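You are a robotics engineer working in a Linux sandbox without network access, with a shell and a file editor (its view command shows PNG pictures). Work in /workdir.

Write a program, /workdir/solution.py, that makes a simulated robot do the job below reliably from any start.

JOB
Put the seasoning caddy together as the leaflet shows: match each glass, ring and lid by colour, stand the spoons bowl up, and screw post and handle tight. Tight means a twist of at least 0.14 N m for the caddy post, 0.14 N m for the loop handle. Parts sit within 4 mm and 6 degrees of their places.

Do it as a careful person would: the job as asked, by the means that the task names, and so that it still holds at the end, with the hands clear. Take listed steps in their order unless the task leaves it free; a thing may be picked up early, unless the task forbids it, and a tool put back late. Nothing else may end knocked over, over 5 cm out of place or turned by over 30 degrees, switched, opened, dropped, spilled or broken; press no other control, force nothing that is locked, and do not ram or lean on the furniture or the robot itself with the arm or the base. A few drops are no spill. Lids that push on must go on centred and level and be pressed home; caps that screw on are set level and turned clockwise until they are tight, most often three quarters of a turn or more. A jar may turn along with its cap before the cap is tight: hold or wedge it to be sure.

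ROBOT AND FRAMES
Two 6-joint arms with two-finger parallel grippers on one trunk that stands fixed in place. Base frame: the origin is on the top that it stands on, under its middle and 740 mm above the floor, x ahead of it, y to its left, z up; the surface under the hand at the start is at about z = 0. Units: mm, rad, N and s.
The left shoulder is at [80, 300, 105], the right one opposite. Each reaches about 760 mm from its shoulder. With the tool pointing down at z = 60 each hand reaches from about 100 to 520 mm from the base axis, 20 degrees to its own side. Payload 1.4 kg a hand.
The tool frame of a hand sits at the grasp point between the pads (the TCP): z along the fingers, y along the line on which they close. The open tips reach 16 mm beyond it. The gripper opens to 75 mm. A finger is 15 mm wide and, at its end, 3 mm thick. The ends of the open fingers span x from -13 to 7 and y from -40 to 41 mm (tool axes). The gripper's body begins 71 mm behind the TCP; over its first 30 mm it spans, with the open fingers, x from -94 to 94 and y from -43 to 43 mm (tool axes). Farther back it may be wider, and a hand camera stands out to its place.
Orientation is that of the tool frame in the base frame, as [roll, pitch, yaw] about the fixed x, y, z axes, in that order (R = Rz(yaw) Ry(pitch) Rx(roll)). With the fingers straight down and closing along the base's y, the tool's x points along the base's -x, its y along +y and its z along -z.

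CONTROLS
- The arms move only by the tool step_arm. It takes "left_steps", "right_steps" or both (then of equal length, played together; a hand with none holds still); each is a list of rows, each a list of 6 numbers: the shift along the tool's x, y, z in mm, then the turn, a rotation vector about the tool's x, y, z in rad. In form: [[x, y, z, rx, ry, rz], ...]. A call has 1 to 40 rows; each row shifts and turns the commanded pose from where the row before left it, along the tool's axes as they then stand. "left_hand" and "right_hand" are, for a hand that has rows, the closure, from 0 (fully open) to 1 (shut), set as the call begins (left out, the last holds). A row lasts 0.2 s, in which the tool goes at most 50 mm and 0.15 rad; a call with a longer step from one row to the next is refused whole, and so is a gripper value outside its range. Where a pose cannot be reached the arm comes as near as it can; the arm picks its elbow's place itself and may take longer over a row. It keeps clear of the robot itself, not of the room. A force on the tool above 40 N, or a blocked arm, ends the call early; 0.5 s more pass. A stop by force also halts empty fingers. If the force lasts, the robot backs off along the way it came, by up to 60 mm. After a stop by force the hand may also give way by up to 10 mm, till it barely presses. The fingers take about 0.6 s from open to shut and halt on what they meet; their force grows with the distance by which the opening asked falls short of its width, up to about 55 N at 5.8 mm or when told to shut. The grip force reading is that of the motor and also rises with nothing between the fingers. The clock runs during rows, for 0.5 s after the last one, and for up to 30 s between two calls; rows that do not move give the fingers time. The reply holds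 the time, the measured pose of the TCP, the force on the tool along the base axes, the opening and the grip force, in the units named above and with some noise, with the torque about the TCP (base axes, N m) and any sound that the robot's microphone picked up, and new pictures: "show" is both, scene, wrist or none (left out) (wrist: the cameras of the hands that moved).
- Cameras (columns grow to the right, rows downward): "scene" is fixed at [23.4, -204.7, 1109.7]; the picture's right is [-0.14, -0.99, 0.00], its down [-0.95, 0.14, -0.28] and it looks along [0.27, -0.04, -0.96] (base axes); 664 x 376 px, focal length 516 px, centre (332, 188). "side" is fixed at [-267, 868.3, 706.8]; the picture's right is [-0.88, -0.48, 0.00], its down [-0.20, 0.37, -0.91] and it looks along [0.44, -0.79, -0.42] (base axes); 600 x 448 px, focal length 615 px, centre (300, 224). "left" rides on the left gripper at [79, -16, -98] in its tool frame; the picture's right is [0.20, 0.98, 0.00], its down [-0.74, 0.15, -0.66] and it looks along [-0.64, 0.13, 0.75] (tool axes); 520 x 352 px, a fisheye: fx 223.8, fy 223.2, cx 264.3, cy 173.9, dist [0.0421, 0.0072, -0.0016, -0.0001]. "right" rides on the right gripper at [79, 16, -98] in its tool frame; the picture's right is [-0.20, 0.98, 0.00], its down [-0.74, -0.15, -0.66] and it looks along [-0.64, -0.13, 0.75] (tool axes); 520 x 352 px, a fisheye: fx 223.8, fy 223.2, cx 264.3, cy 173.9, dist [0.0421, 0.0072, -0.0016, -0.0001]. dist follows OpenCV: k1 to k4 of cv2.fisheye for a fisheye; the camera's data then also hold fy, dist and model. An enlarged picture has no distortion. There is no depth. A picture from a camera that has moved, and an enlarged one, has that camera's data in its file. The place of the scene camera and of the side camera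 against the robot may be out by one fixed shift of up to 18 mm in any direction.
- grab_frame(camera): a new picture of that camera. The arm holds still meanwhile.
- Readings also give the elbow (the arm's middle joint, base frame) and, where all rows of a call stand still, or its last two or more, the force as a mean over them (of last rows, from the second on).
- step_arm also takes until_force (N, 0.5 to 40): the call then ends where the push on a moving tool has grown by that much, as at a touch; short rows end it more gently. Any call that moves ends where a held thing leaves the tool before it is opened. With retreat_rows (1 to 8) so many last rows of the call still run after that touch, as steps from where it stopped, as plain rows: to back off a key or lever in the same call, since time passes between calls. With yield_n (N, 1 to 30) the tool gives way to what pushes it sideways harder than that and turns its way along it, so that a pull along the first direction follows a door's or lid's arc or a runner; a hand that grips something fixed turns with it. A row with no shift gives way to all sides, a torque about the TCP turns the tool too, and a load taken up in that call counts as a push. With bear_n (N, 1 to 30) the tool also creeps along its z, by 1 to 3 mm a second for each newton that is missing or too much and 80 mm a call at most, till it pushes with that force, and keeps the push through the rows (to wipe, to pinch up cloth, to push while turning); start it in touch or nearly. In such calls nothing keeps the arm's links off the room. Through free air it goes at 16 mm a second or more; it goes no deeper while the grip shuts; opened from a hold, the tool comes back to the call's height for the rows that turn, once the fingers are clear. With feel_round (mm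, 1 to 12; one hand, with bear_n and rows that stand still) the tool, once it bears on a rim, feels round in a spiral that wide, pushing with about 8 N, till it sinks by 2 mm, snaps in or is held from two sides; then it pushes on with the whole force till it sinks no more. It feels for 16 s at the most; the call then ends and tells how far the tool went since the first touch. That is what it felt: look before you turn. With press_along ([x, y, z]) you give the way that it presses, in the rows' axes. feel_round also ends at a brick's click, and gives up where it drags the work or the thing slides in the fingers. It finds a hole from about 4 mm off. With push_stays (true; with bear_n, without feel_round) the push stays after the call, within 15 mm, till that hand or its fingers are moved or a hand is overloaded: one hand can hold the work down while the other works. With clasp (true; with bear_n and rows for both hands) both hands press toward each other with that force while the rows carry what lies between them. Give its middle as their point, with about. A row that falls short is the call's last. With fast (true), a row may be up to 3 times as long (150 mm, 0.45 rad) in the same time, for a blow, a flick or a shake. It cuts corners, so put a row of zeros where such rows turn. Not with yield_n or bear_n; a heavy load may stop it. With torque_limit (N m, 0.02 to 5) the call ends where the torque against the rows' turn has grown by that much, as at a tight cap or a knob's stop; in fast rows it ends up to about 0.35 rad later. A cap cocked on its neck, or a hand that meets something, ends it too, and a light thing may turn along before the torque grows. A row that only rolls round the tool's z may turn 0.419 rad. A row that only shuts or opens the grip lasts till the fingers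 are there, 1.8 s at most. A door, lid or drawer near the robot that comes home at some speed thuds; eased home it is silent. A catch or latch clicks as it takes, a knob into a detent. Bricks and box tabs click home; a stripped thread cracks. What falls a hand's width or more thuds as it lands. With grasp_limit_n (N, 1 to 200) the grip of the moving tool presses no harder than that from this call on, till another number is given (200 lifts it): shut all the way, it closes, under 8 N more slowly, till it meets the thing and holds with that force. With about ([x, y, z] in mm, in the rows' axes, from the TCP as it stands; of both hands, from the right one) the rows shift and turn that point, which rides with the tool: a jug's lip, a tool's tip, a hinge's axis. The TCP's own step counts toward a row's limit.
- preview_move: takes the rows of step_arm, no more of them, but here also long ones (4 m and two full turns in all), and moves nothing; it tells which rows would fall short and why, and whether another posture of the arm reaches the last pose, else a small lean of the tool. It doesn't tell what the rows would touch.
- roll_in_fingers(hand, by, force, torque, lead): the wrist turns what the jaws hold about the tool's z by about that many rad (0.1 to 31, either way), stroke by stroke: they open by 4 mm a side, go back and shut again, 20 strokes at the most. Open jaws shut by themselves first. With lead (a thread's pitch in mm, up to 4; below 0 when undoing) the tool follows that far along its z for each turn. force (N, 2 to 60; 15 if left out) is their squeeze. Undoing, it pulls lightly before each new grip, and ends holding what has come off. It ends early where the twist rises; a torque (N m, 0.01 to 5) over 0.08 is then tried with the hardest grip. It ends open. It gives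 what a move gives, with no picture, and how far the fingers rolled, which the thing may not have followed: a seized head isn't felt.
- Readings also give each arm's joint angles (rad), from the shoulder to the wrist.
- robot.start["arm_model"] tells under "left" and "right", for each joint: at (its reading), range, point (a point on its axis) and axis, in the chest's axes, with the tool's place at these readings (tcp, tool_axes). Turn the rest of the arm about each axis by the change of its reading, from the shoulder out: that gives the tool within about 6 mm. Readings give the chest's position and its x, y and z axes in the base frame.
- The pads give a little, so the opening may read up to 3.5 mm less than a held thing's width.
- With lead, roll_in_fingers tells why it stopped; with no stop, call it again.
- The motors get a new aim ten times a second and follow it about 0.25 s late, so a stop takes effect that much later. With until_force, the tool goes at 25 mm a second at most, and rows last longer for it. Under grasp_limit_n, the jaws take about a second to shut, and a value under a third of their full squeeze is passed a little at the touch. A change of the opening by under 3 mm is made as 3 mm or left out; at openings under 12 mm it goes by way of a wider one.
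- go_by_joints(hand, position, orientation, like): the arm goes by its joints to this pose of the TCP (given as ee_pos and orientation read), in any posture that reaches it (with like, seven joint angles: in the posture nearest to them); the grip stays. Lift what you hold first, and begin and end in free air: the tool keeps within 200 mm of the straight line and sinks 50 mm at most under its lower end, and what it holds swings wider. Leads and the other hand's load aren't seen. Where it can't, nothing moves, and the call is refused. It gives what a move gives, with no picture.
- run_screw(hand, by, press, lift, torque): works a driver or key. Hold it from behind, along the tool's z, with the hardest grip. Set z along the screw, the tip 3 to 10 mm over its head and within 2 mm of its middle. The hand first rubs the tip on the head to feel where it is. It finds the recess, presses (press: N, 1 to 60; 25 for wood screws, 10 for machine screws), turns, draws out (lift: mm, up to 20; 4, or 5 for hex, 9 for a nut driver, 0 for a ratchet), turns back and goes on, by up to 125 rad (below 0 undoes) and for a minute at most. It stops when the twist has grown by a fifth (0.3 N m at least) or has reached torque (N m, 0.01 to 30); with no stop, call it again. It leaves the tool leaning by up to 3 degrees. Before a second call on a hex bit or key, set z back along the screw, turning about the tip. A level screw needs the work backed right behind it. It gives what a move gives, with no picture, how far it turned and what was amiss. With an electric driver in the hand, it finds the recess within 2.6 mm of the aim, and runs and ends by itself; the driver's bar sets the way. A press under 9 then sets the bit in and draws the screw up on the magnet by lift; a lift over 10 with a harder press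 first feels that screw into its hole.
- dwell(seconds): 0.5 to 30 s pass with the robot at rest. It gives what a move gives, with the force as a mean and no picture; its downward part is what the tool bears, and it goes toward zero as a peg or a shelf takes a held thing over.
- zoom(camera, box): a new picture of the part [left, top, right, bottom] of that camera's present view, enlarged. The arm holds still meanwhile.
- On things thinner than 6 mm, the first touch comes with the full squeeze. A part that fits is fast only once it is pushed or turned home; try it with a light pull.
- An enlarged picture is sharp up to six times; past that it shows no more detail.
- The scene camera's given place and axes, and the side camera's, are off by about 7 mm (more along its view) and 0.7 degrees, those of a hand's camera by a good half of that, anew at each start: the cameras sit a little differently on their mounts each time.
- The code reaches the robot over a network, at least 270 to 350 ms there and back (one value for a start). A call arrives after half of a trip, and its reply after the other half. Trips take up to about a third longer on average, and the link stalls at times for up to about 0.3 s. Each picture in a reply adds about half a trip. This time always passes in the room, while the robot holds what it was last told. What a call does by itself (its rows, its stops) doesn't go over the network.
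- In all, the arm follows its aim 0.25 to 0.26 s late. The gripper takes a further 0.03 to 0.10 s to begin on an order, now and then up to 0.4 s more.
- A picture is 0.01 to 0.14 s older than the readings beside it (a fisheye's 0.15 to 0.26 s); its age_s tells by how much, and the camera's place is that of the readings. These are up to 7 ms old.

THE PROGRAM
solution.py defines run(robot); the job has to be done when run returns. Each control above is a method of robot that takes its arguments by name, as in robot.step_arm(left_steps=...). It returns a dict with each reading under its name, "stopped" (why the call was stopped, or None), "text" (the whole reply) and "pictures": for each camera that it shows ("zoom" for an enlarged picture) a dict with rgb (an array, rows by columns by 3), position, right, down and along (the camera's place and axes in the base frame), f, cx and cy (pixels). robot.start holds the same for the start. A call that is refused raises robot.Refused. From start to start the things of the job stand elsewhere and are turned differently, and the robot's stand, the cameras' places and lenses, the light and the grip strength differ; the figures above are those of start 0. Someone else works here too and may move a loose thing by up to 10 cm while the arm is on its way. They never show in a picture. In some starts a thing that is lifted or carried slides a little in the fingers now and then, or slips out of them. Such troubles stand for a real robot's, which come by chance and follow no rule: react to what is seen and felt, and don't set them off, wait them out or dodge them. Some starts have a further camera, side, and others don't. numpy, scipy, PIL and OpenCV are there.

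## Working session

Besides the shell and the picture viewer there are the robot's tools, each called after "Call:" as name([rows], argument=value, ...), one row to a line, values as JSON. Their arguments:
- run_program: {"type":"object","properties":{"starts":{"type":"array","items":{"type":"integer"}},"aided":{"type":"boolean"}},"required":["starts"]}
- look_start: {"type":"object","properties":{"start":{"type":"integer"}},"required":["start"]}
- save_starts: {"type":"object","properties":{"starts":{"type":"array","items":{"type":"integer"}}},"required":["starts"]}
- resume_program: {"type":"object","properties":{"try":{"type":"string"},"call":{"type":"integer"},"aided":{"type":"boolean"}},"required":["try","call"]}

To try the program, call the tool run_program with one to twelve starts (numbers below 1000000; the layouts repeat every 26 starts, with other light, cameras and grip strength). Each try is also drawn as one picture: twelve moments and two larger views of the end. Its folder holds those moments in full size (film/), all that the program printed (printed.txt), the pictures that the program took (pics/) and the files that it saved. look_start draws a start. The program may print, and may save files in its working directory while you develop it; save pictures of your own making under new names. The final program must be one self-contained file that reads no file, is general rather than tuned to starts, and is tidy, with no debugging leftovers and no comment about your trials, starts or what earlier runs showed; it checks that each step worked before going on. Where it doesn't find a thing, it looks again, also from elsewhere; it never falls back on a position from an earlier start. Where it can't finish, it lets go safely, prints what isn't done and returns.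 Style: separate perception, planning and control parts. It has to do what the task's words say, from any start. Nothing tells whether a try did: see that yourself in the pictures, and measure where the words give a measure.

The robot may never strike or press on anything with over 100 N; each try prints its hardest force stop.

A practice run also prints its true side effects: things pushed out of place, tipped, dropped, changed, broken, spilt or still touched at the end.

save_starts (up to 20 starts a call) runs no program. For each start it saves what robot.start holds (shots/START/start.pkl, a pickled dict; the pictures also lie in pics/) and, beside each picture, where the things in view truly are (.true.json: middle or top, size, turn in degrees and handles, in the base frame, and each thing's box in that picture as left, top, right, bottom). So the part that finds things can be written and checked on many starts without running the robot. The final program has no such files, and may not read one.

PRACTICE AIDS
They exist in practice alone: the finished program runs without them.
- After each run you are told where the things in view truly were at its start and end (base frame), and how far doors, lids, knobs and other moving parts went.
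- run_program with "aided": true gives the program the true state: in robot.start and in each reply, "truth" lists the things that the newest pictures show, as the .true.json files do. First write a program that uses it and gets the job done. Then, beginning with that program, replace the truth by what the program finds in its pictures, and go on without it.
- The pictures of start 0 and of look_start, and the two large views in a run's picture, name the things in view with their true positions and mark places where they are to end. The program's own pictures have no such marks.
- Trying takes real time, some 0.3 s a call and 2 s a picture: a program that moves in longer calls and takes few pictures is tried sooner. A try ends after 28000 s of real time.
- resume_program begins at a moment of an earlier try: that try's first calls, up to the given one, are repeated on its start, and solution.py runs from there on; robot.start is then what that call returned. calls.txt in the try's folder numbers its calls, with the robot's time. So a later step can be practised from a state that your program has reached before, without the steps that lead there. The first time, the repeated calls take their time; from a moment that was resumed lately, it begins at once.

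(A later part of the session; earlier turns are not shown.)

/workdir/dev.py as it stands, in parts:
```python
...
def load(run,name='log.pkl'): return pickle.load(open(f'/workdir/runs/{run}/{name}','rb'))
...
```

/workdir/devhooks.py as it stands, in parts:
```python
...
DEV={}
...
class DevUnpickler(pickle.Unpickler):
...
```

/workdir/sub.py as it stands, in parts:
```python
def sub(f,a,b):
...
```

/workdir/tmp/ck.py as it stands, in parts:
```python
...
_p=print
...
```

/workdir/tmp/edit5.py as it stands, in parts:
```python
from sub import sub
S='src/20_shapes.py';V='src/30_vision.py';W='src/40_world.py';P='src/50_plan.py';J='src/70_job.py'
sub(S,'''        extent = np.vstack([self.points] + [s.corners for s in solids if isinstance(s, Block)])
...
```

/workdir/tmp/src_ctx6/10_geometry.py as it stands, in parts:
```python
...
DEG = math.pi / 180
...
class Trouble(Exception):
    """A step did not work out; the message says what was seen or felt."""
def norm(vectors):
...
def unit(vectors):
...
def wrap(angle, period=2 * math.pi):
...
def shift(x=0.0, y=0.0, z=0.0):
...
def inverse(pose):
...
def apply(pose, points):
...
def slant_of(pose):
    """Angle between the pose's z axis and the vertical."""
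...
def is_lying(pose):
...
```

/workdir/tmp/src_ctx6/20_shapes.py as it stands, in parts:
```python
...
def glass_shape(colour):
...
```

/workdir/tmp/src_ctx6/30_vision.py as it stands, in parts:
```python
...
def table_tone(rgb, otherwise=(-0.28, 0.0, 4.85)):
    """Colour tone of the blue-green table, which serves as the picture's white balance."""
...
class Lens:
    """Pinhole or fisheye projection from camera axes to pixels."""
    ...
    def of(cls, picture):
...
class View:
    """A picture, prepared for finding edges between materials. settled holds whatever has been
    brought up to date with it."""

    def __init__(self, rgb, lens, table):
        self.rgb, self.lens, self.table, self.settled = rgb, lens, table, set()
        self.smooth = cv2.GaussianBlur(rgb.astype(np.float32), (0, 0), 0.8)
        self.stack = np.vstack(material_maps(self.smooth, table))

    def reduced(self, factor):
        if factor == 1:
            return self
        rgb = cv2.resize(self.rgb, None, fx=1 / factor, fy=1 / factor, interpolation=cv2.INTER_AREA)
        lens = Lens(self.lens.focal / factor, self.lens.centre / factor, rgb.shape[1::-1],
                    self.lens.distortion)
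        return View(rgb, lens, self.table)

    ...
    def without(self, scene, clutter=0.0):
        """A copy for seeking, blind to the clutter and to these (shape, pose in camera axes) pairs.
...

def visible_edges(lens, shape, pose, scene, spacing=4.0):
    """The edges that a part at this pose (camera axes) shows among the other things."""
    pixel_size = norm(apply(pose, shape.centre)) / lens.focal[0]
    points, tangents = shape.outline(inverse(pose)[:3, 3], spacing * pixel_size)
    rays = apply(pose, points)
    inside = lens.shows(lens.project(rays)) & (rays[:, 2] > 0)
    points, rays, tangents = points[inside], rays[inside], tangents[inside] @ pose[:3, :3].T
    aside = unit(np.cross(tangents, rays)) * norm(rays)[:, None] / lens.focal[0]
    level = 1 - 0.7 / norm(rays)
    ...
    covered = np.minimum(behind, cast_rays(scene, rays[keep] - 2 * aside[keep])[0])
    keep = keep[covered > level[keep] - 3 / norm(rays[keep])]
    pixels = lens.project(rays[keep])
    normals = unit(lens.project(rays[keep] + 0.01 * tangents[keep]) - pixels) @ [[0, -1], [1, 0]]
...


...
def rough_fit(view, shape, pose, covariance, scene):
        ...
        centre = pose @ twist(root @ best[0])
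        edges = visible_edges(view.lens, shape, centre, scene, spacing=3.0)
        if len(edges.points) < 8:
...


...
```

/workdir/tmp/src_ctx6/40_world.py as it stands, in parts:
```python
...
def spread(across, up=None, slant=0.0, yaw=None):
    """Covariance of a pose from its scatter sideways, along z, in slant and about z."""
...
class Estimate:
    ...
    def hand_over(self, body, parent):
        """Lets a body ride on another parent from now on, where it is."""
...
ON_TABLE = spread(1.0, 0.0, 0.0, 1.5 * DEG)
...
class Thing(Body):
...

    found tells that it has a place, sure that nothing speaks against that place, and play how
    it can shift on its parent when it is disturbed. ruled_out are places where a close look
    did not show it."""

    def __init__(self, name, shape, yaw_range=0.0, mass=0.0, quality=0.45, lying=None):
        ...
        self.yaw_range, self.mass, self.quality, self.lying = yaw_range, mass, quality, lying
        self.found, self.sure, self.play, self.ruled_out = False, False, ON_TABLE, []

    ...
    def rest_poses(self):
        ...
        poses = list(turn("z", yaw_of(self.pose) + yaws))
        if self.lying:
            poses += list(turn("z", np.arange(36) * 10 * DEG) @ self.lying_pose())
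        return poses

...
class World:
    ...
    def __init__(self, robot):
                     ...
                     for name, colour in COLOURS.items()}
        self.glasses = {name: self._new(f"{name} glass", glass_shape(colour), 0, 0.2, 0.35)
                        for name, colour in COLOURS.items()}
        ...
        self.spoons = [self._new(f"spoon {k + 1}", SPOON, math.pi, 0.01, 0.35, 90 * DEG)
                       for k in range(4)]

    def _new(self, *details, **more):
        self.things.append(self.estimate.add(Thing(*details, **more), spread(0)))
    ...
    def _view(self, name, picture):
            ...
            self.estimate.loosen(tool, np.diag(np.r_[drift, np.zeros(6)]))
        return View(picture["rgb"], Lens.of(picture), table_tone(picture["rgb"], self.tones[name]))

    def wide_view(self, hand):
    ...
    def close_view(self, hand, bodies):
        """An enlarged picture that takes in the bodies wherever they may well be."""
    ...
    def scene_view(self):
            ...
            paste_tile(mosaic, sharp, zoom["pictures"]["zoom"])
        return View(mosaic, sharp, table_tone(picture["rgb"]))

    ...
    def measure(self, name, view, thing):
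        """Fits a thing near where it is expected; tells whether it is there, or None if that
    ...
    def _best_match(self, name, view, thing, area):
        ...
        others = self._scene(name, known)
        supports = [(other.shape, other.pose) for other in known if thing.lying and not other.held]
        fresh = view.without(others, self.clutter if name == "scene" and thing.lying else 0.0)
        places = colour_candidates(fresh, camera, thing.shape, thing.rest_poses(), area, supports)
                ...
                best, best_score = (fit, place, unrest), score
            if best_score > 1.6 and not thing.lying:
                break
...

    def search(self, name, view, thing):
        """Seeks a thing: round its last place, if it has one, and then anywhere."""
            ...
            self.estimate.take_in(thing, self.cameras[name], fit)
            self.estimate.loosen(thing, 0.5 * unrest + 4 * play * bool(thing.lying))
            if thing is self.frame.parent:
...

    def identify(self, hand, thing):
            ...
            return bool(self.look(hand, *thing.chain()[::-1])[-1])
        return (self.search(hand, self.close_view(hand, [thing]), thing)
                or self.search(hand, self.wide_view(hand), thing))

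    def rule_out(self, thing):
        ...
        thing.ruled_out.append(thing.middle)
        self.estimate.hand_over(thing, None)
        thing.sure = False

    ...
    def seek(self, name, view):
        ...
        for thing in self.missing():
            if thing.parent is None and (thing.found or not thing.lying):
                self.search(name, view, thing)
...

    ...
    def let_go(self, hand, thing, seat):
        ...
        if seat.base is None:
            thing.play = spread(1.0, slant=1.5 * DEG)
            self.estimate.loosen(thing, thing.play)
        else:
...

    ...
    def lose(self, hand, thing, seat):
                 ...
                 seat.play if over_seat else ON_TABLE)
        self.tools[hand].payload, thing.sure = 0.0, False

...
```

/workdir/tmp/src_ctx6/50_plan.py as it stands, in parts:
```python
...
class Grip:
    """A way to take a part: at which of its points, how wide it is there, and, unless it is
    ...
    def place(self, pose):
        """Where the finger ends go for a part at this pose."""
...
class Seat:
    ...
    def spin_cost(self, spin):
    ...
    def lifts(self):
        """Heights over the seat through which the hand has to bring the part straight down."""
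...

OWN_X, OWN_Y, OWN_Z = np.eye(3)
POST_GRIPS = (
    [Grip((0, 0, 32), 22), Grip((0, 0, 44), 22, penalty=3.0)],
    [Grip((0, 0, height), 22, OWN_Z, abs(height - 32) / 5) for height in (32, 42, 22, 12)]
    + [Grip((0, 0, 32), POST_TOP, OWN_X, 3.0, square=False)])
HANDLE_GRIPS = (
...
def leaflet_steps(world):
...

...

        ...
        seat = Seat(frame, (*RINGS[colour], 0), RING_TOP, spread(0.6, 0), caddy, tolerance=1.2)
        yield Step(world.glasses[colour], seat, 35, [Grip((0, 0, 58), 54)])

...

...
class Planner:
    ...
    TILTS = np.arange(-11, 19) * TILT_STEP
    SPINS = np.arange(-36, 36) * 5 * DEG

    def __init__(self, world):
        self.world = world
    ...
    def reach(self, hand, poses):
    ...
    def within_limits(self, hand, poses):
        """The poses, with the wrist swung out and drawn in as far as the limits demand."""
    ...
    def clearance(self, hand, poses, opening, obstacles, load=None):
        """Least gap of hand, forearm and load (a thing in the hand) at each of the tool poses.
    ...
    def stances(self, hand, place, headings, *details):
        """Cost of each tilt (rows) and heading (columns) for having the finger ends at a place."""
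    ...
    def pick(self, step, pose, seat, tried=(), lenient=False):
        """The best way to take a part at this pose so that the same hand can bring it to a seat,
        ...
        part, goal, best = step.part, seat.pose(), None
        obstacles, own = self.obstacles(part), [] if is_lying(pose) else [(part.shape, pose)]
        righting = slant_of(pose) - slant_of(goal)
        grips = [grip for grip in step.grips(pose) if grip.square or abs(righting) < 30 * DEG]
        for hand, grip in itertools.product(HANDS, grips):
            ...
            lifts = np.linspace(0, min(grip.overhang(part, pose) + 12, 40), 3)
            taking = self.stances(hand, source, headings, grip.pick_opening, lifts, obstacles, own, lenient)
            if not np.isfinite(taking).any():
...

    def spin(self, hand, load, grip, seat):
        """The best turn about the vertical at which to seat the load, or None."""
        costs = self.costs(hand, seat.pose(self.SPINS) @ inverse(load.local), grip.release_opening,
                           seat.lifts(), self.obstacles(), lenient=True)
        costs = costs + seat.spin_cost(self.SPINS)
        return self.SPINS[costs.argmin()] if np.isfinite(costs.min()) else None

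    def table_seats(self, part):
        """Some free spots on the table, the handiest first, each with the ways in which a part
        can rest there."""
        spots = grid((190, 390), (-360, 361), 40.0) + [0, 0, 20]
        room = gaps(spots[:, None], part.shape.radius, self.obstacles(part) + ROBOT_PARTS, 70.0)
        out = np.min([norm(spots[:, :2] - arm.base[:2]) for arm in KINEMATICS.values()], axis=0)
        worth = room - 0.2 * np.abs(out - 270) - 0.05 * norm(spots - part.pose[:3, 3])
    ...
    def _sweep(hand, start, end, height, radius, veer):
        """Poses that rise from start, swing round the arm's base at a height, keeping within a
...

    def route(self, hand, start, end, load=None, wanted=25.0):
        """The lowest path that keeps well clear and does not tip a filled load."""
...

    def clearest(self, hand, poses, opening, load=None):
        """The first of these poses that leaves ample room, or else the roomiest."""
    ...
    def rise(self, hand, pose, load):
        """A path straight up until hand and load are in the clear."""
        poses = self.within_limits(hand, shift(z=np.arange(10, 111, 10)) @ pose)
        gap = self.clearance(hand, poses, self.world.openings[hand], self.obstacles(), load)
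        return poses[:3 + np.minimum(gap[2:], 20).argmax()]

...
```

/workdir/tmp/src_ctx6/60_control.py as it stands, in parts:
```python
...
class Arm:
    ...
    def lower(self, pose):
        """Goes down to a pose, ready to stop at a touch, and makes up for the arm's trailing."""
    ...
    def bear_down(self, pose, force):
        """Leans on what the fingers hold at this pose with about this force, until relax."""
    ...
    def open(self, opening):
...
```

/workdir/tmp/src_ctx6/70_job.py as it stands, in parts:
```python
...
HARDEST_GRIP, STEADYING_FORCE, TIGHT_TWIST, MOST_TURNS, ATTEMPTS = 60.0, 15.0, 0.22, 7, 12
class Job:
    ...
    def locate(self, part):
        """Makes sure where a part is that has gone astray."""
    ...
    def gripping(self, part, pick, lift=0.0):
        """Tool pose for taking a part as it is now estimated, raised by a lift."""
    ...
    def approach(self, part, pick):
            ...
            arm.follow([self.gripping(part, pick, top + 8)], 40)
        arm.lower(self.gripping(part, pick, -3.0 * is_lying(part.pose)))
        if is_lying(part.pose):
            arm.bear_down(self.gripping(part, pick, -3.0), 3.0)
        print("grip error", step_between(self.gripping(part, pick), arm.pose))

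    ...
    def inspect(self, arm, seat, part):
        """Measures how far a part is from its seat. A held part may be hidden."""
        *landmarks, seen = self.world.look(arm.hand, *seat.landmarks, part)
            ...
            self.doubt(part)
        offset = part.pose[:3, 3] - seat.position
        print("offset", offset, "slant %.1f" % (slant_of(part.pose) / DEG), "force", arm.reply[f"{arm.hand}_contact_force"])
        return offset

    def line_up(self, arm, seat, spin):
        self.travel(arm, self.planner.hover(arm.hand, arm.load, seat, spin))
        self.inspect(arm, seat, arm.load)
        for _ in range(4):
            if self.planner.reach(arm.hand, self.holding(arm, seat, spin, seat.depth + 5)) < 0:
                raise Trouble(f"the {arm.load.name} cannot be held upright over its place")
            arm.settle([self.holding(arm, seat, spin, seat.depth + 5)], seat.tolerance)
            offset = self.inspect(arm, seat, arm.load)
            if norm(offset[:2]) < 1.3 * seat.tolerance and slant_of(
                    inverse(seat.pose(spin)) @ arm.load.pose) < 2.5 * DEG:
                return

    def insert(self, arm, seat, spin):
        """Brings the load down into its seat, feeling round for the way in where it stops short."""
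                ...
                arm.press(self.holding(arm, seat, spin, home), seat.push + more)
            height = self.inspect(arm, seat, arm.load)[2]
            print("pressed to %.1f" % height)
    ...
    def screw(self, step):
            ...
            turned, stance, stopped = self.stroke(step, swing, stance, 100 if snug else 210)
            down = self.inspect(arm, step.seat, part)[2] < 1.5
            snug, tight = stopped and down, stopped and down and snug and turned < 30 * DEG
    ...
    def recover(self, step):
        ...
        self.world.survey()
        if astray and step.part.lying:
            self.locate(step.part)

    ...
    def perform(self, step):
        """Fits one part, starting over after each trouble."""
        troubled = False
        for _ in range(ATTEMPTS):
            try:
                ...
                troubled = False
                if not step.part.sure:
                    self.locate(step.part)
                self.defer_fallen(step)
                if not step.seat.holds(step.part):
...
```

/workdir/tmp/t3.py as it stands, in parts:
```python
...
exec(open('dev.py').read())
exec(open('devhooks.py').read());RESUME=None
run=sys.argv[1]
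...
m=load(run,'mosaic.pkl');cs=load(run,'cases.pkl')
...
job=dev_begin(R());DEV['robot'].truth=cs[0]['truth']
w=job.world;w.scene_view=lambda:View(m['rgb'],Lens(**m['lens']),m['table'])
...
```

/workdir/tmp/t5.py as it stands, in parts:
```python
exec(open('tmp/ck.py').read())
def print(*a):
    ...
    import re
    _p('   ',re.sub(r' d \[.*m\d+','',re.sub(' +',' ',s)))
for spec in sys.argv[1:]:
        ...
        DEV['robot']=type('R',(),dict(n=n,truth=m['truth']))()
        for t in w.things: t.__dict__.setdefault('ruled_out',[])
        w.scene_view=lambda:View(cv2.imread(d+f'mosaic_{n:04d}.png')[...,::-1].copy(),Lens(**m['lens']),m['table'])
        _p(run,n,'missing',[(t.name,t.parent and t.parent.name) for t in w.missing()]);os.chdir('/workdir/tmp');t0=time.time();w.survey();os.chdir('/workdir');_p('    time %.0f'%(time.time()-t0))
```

View /workdir/tmp/c.png

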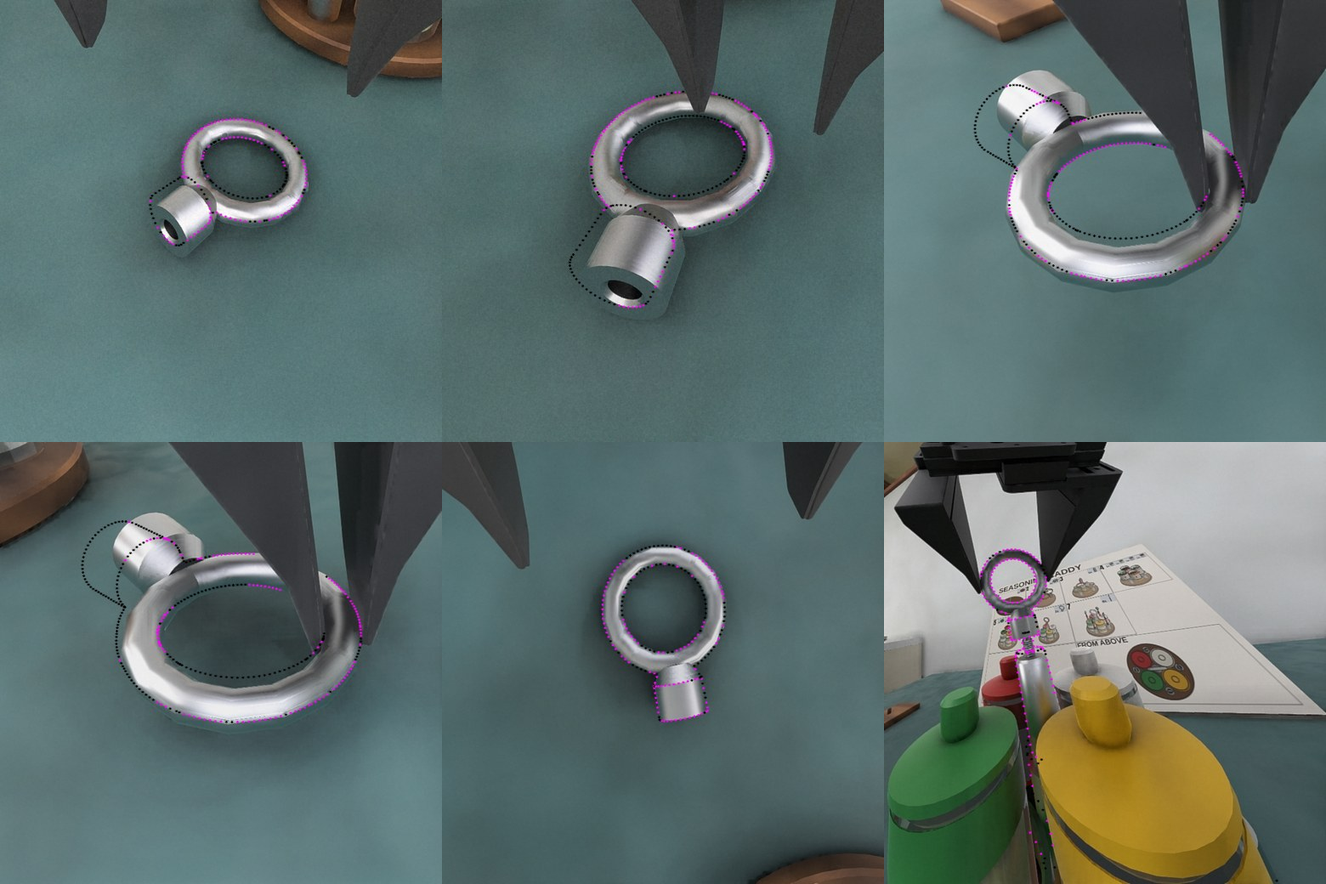

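```bash
cd /workdir && cat > tmp/edit6.py <<'EOF'
from sub import sub
import re
S='src/20_shapes.py';V='src/30_vision.py';W='src/40_world.py';P='src/50_plan.py';J='src/70_job.py'
# --- mirror undersides
sub(V,'''    """A picture, prepared for finding edges between materials. settled holds whatever has been
    brought up to date with it."""

    def __init__(self, rgb, lens, table):
        self.rgb, self.lens, self.table, self.settled = rgb, lens, table, set()''','''    """A picture, prepared for finding edges between materials. table is the table's colour tone,
    up the vertical in camera axes, and settled holds whatever has been brought up to date with it."""

    def __init__(self, rgb, lens, table, up):
        self.rgb, self.lens, self.table, self.up, self.settled = rgb, lens, table, up, set()''')
sub(V,'return View(rgb, lens, self.table)','return View(rgb, lens, self.table, self.up)')
sub(V,'''def visible_edges(lens, shape, pose, scene, spacing=4.0):
    """The edges that a part at this pose (camera axes) shows among the other things."""
''','''def visible_edges(view, shape, pose, scene, spacing=4.0):
    """The edges that a part at this pose (camera axes) shows among the other things. Seen from
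    above, the underside of bare metal mirrors the table and shows none."""
    lens = view.lens
''')
sub(V,'''    keep = keep[covered > level[keep] - 3 / norm(rays[keep])]
''','''    mirroring = (np.isin(inner, (STEEL, MIRROR)) & (outer == TABLE)
                 & (unit(aside) @ view.up < -0.4) & (unit(rays) @ view.up < -0.35))
    keep = keep[(covered > level[keep] - 3 / norm(rays[keep])) & ~mirroring[keep]]
''')
s=open(V).read();s=s.replace('visible_edges(view.lens,','visible_edges(view,');open(V,'w').write(s)
sub(W,'''        return View(picture["rgb"], Lens.of(picture), table_tone(picture["rgb"], self.tones[name]))''','''        return View(picture["rgb"], Lens.of(picture), table_tone(picture["rgb"], self.tones[name]),
                    self.cameras[name].pose[2, :3])''')
sub(W,'return View(mosaic, sharp, table_tone(picture["rgb"]))','return View(mosaic, sharp, table_tone(picture["rgb"]), camera[2, :3])')
# --- all parts may fall
sub(W,'glass_shape(colour), 0, 0.2, 0.35)','glass_shape(colour), 0, 0.2, 0.35, 88 * DEG)')
sub(W,'''                       for k in range(4)]
''','''                       for k in range(4)]
        self.small_parts = [self.post, self.handle, *self.spoons]
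''')
sub(W,'''        if self.lying:
            poses +=''','''        if self.lying and self.found:
            poses +=''')
sub(W,'''        supports = [(other.shape, other.pose) for other in known if thing.lying and not other.held]
        fresh = view.without(others, self.clutter if name == "scene" and thing.lying else 0.0)''','''        supports = [(other.shape, other.pose) for other in known if thing.dropped and not other.held]
        fresh = view.without(others, self.clutter if name == "scene" and thing in self.small_parts else 0.0)''')
sub(W,'''        if self.lying and self.found:
            poses +=''','''        if self.lying and self.dropped:
            poses +=''')
sub(W,'if best_score > 1.6 and not thing.lying:','if best_score > 1.6 and not thing.dropped:')
sub(W,'0.5 * unrest + 4 * play * bool(thing.lying))','0.5 * unrest + 4 * play * thing.dropped)')
sub(W,'(thing.found or not thing.lying)','(thing.found or thing not in self.small_parts)')
sub(W,'''    found tells that it has a place, sure that nothing speaks against that place, and play how
    it can shift on its parent when it is disturbed. ruled_out are places where a close look
    did not show it."""''','''    found tells that it has a place, sure that nothing speaks against that place, dropped that it
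    may have fallen, and play how it can shift on its parent when it is disturbed. ruled_out are
    places where a close look did not show it."""''')
sub(W,'''        self.found, self.sure, self.play, self.ruled_out = False, False, ON_TABLE, []''','''        self.found, self.sure, self.dropped, self.play, self.ruled_out = False, False, False, ON_TABLE, []''')
sub(W,'''        self.estimate.hand_over(thing, None)
        thing.sure = False''','''        self.estimate.hand_over(thing, None)
        thing.sure, thing.dropped = False, True''')
sub(W,'''        self.tools[hand].payload, thing.sure = 0.0, False''','''        self.tools[hand].payload, thing.sure, thing.dropped = 0.0, False, True''')
sub(W,'''        return (self.search(hand, self.close_view(hand, [thing]), thing)
                or self.search(hand, self.wide_view(hand), thing))''','''        view = self.close_view(hand, [thing])
        return (self.search(hand, view, thing) or self.measure(hand, view, thing)
                or self.search(hand, self.wide_view(hand), thing))''')
sub(W,'''            thing.play = spread(1.0, slant=1.5 * DEG)
''','''            thing.play, thing.dropped = spread(1.0, slant=1.5 * DEG), True
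''')
# --- planning
sub(P,'''OWN_X, OWN_Y, OWN_Z = np.eye(3)
''','''OWN_X, OWN_Y, OWN_Z = np.eye(3)
GLASS_GRIPS = (
    [Grip((0, 0, 58), 54)],
    [Grip((0, 0, height), 53.5, OWN_Z, abs(height - 46) / 8) for height in (46, 58, 34, 22)])
''')
sub(P,'seat, 35, [Grip((0, 0, 58), 54)])','seat, 35, *GLASS_GRIPS)')
sub(P,'''        obstacles, own = self.obstacles(part), [] if is_lying(pose) else [(part.shape, pose)]
        righting = slant_of(pose) - slant_of(goal)
''','''        obstacles, righting = self.obstacles(part), slant_of(pose) - slant_of(goal)
''')
sub(P,'''            taking = self.stances(hand, source, headings, grip.pick_opening, lifts, obstacles, own, lenient)''','''            own = [(part.shape, pose)] if grip.square else []
            taking = self.stances(hand, source, headings, grip.pick_opening, lifts, obstacles, own, lenient)''')
s=open(P).read()
a=s.index('    def spin(self');b=s.index('    def table_seats')
s=s[:a]+'''    def spin(self, hand, load, grip, seat):
        """The best turn about the vertical at which the hand can bring its load to a seat, or None."""
        costs = self.costs(hand, seat.pose(self.SPINS) @ inverse(load.local), grip.release_opening,
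                           seat.lifts(), self.obstacles(), lenient=True) + seat.spin_cost(self.SPINS)
        while np.isfinite(costs.min()):
            spin = self.SPINS[costs.argmin()]
            hover = self.hover(hand, load, seat, spin)
            if self._best_path(hand, self.world.tools[hand].pose, hover, load) is not None:
                return spin
            costs[np.abs(wrap(self.SPINS - spin)) < 30 * DEG] = np.inf
        return None

'''+s[b:]
a=s.index('    def route(self');b=s.index('    def clearest')
s=s[:a]+'''    def _best_path(self, hand, start, end, load):
        """The lowest path that keeps well clear and does not tip a filled load, or None."""
        obstacles, opening = self.obstacles(), self.world.openings[hand]
        at_start, at_end = self.clearance(hand, np.array([start, end]), opening, obstacles, load)
        least_reach = min(1 * DEG, self.reach(hand, np.array([start, end])).min() - 0.1 * DEG)
        best, best_lack, lowest = None, 45.0, min(start[2, 3], end[2, 3])
        heights = np.arange(lowest, max(320, lowest + 1), 20)
        for veer, height, radius in itertools.product((0, -70, 70, -140, 140), heights, self.RADII):
            lack = 0.02 * (height - lowest) + 5.0 * bool(veer) + 0.01 * abs(veer)
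            if lack >= best_lack:
                continue
            poses, along = self._sweep(hand, start, end, height, radius, veer)
            poses[1:-1] = self.within_limits(hand, poses[1:-1])
            if load in self.world.glasses.values() and not is_lying(load.pose):
                tipping = math.acos(min((poses @ load.local)[:, 2, 2].min(), 1))
                lack += max(tipping / DEG - 12, 0) if tipping < 28 * DEG else np.inf
            if lack >= best_lack or self.reach(hand, poses).min() < least_reach:
                continue
            gap = self.clearance(hand, poses, opening, obstacles, load)
            wanted, needed = (np.minimum(at_start + slope * along, at_end + slope * (along[-1] - along))
                              .clip(max=most) for slope, most in ((0.3, 26), (0.05, 8)))
            lack += max(0.0, (wanted - 1 - gap).max())
            if lack < best_lack and (gap > needed - 3).all():
                best, best_lack = poses, lack
        return best

    def route(self, hand, start, end, load=None):
        path = self._best_path(hand, start, end, load)
        if path is None:
            raise Trouble(f"no clear way for the {hand} arm")
        return path

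'''+s[b:]
open(P,'w').write(s)
sub(P,'''    SPINS = np.arange(-36, 36) * 5 * DEG
''','''    SPINS = np.arange(-36, 36) * 5 * DEG
    RADII = ((0, 800), (0, 420), (0, 330), (230, 800), (0, 240))
''')
sub(P,'''        poses = self.within_limits(hand, shift(z=np.arange(10, 111, 10)) @ pose)
        gap = self.clearance(hand, poses, self.world.openings[hand], self.obstacles(), load)
        return poses[:3 + np.minimum(gap[2:], 20).argmax()]''','''        poses = self.within_limits(hand, shift(z=np.arange(0, 111, 10)) @ pose)
        gap = self.clearance(hand, poses, self.world.openings[hand], self.obstacles(), load)
        least = 3 if load is None else 0
        return poses[:least + 1 + np.minimum(gap[least:], 20).argmax()]''')
# --- job
sub(J,'''        arm.lower(self.gripping(part, pick, -3.0 * is_lying(part.pose)))
        if is_lying(part.pose):
            arm.bear_down(self.gripping(part, pick, -3.0), 3.0)
''','''        flat = pick.grip.place(part.pose)[2] < apply(part.pose, part.shape.points)[:, 2].min() + 15
        arm.lower(self.gripping(part, pick, -3.0 * flat))
        if flat:
            arm.bear_down(self.gripping(part, pick, -3.0), 3.0)
''')
sub(J,'''        offset = part.pose[:3, 3] - seat.position
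        print("offset", offset,''','''        print("offset", part.pose[:3, 3] - seat.position,''')
sub(J,'''[f"{arm.hand}_contact_force"])
        return offset
''','''[f"{arm.hand}_contact_force"])
        return part.pose[2, 3] - seat.pose()[2, 3]
''')
sub(J,'"""Measures how far a part is from its seat. A held part may be hidden."""','"""Looks at a part and its seat, and gives its height over the seat. A held part may be hidden."""')
sub(J,'''            offset = self.inspect(arm, seat, arm.load)
            if norm(offset[:2]) < 1.3 * seat.tolerance and slant_of(
                    inverse(seat.pose(spin)) @ arm.load.pose) < 2.5 * DEG:
                return''','''            self.inspect(arm, seat, arm.load)
            goal, pose = seat.pose(spin), arm.load.pose
            if norm((pose - goal)[:2, 3]) < 1.3 * seat.tolerance and slant_of(inverse(goal) @ pose) < 2.5 * DEG:
                return''')
sub(J,'height = self.inspect(arm, seat, arm.load)[2]','height = self.inspect(arm, seat, arm.load)')
sub(J,'self.inspect(arm, step.seat, part)[2] < 1.5','self.inspect(arm, step.seat, part) < 1.5')
sub(J,'''        if astray and step.part.lying:
''','''        if astray and step.part.dropped or not step.part.sure:
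''')
sub(J,'''        troubled = False
        for _ in range(ATTEMPTS):''','''        troubled = not step.part.sure
        for _ in range(ATTEMPTS):''')
sub(J,'''                if not step.part.sure:
                    self.locate(step.part)
''','')
for f in ('devhooks.py','dev.py'):
    s=open(f).read();s=s.replace('visible_edges(view.lens,','visible_edges(view,');open(f,'w').write(s)
sub('tmp/t3.py',"m['table'])","m['table'],w.cameras['scene'].pose[2,:3])")
sub('tmp/t5.py',"m['table'])","m['table'],w.cameras['scene'].pose[2,:3])")
sub('tmp/t5.py',"t.__dict__.setdefault('ruled_out',[])","t.__dict__.setdefault('ruled_out',[]);t.dropped=not t.sure;w.small_parts=[w.post,w.handle,*w.spoons]")
EOF
python3 -c "
import sys;sys.path.insert(0,'/workdir');exec(open('tmp/edit6.py').read())"
cat > tmp/t6.py <<'EOF'
"""replay saved searches: t6.py run:n,n ... ; draws tmp/v*.jpg"""
exec(open('tmp/ck.py').read())
import re
def print(*a): _p('   ',re.sub(r' d \[.*m\d+','',re.sub(' +',' ',' '.join(str(x) for x in a))))
for spec in sys.argv[1:]:
    run,ns=spec.split(':')
    for n in ns.split(','):
      for f in glob.glob(f'/workdir/runs/{run}/search_{int(n):04d}_*.pkl'):
        DEV.clear();DEV['robot']=None;g=open(f,'rb');n,DEV['start0']=pickle.load(g);job=DEV['job']=DevUnpickler(g).load();m=pickle.load(g);w=job.world
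        DEV['robot']=type('R',(),dict(n=n,truth=m['truth']))();th=[t for t in w.things if t.name==m['thing']][0]
        for t in w.things: t.__dict__.setdefault('dropped',t is th)
        w.small_parts=[w.post,w.handle,*w.spoons]
        for t in w.glasses.values(): t.lying=88*DEG
        v=View(cv2.imdecode(m['png'],1),Lens(**m['lens']),m['table'],w.cameras[m['name']].pose[2,:3])
        os.chdir('/workdir/tmp');w.search(m['name'],v,th);os.chdir('/workdir')
EOF
ls runs/023*/search* | sed 's/.*start//' | tr '\n' ' ' | cut -c1-900; echo; (python3 tmp/t6.py 023_start5:399,402,422,465 023_start3:260,299,303 > tmp/o1.txt 2>&1 &  python3 tmp/t6.py 023_start3:305,306,308,309,278 > tmp/o2.txt 2>&1; wait); cut -c1-250 tmp/o1.txt tmp/o2.txt
```

```text
12/search_0060_post.pkl 12/search_0063_post.pkl 3/search_0051_post.pkl 3/search_0054_post.pkl 3/search_0260_greenglass.pkl 3/search_0278_greenglass.pkl 3/search_0299_greenglass.pkl 3/search_0302_greenglass.pkl 3/search_0303_greenglass.pkl 3/search_0305_greenglass.pkl 3/search_0306_greenglass.pkl 3/search_0308_greenglass.pkl 3/search_0309_greenglass.pkl 3/search_0315_greenglass.pkl 3/search_0321_greenglass.pkl 3/search_0322_greenglass.pkl 3/search_0330_greenglass.pkl 3/search_0331_greenglass.pkl 3/search_0338_greenglass.pkl 3/search_0339_greenglass.pkl 3/search_0347_greenglass.pkl 3/search_0348_greenglass.pkl 3/search_0356_greenglass.pkl 3/search_0357_greenglass.pkl 3/search_0364_greenglass.pkl 3/search_0365_greenglass.pkl 3/search_0373_greenglass.pkl 3/search_0375_greenglass.pkl 3/search_0376_greenglass.pkl 3/search_0378_greenglass.pkl 3/search_0379_greenglass.pkl 3/search_0381_greenglas

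     [399] search scene loop handle: ok q 0.87 0.68 0.73 0.78 0.47 0.59 c [0.69 0.65 0.64 0.67 0.39 0.66] a [0.88 0.82 0.83 0.82 0.86 0.84] slant 97.0 T[268 63 8] y-171 t96 err[-6.9 8.7 0.4]
     [402] search left loop handle: ok q 0.57 0.35 0.29 0.31 0.43 0.54 c [0.81 0.71 0.58 0.55 0.77 0.77] a [0.94 0.9 0.78 0.84 0.91 0.92] slant 97.4 T[268 63 8] y-171 t96 err[-8.9 3.5 0.4]
     [422] search left loop handle: ok q 0.67 0.33 0.27 0.50 0.41 0.31 c [0.81 0.72 0.57 0.77 0.72 0.56] a [0.94 0.91 0.79 0.91 0.91 0.84] slant 97.6 T[268 63 8] y-171 t96 err[-10.4 3.6 0.5]
     [465] search right loop handle: ok q 0.79 0.34 0.30 0.50 0.30 0.08 c [0.76 0.68 0.52 0.72 0.68 0.33] a [0.94 0.88 0.85 0.89 0.89 0.89] slant 95.9 T[ 309 -326 8] y162 t96 err[7.3 8.6 0. ]
     [260] search scene green glass: ok q 0.78 0.39 0.29 0.30 0.27 0.31 0.26 c [0.54 0.33 0.28 0.28 0.32 0.21 0.34] a [0.7 0.57 0.85 0.83 0.88 0.79 0.88] slant 0.0 T[ 336 -180 38] y-107 t0 err[ 1.5 0.7 -8.2]
     [299] search scene green glass: ok q 0.86 0.54 0.62 0.25 0.32 0.33 0.85 0.52 c [0.71 0.34 0.43 0.24 0.31 0.27 0.71 0.34] a [0.81 0.88 0.81 0.79 0.48 0.69 0.81 0.87] slant 87.6 T[ 249 -142 27] y-78 t88 err[-0.6 -1. -0.8]
     [303] search right green glass: ok q 0.41 0.21 0.12 c [0.31 0.34 0.23] a [0.73 0.77 0.82] slant 88.1 T[ 249 -142 27] y-78 t88 err[12.9 -0. -0.7]
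     [305] search right green glass: no candidates
     [306] search right green glass: ok q 0.84 0.47 0.82 0.45 0.86 0.47 0.41 0.28 c [0.73 0.36 0.73 0.36 0.73 0.35 0.45 0.26] a [0.93 0.74 0.93 0.74 0.93 0.75 0.75 0.71] slant 87.4 T[ 249 -142 27] y-78 t88 err[ 2.2 0. -0.6]
     [308] search right green glass: NO q 0.19 0.28 0.15 c [0.44 0.33 0.41] a [0.63 0.74 0.72] slant 0.0 T[ 249 -142 27] y-78 t88 err[56.7 41.6 11. ]
     [309] search right green glass: ok q 0.75 0.30 0.78 0.31 c [0.59 0.24 0.59 0.24] a [0.92 0.6 0.92 0.6 ] slant 88.0 T[ 249 -142 27] y-78 t88 err[-0.2 -1.4 -0.6]
     [278] search scene green glass: ok q 0.35 0.43 0.26 0.29 0.27 0.27 0.42 0.39 c [0.42 0.47 0.37 0.34 0.34 0.37 0.28 0.37] a [0.79 0.84 0.64 0.8 0.64 0.61 0.65 0.74] slant 88.7 T[ 321 -124 38] y-112 t0 err[ 12.7 6.6 -11.7]
```

```bash
cd /workdir && wc -l src/*.py && ls runs | tail -30
```

```text
   199 src/10_geometry.py
   259 src/20_shapes.py
   357 src/30_vision.py
   532 src/40_world.py
   559 src/50_plan.py
   172 src/60_control.py
   396 src/70_job.py
  2474 total
011_start3
012_start3
013_start3
014_start3
014_start4
015_start3
016_start3
017_start0
017_start1
017_start2
017_start3
018_start2
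019_start0
019_start1
019_start4
019_start8
020_start0
020_start1
021_start1
021_start12
021_start2
021_start6
022_start0
022_start12
022_start3
022_start5
023_start12
023_start3
023_start5
023_start9
```

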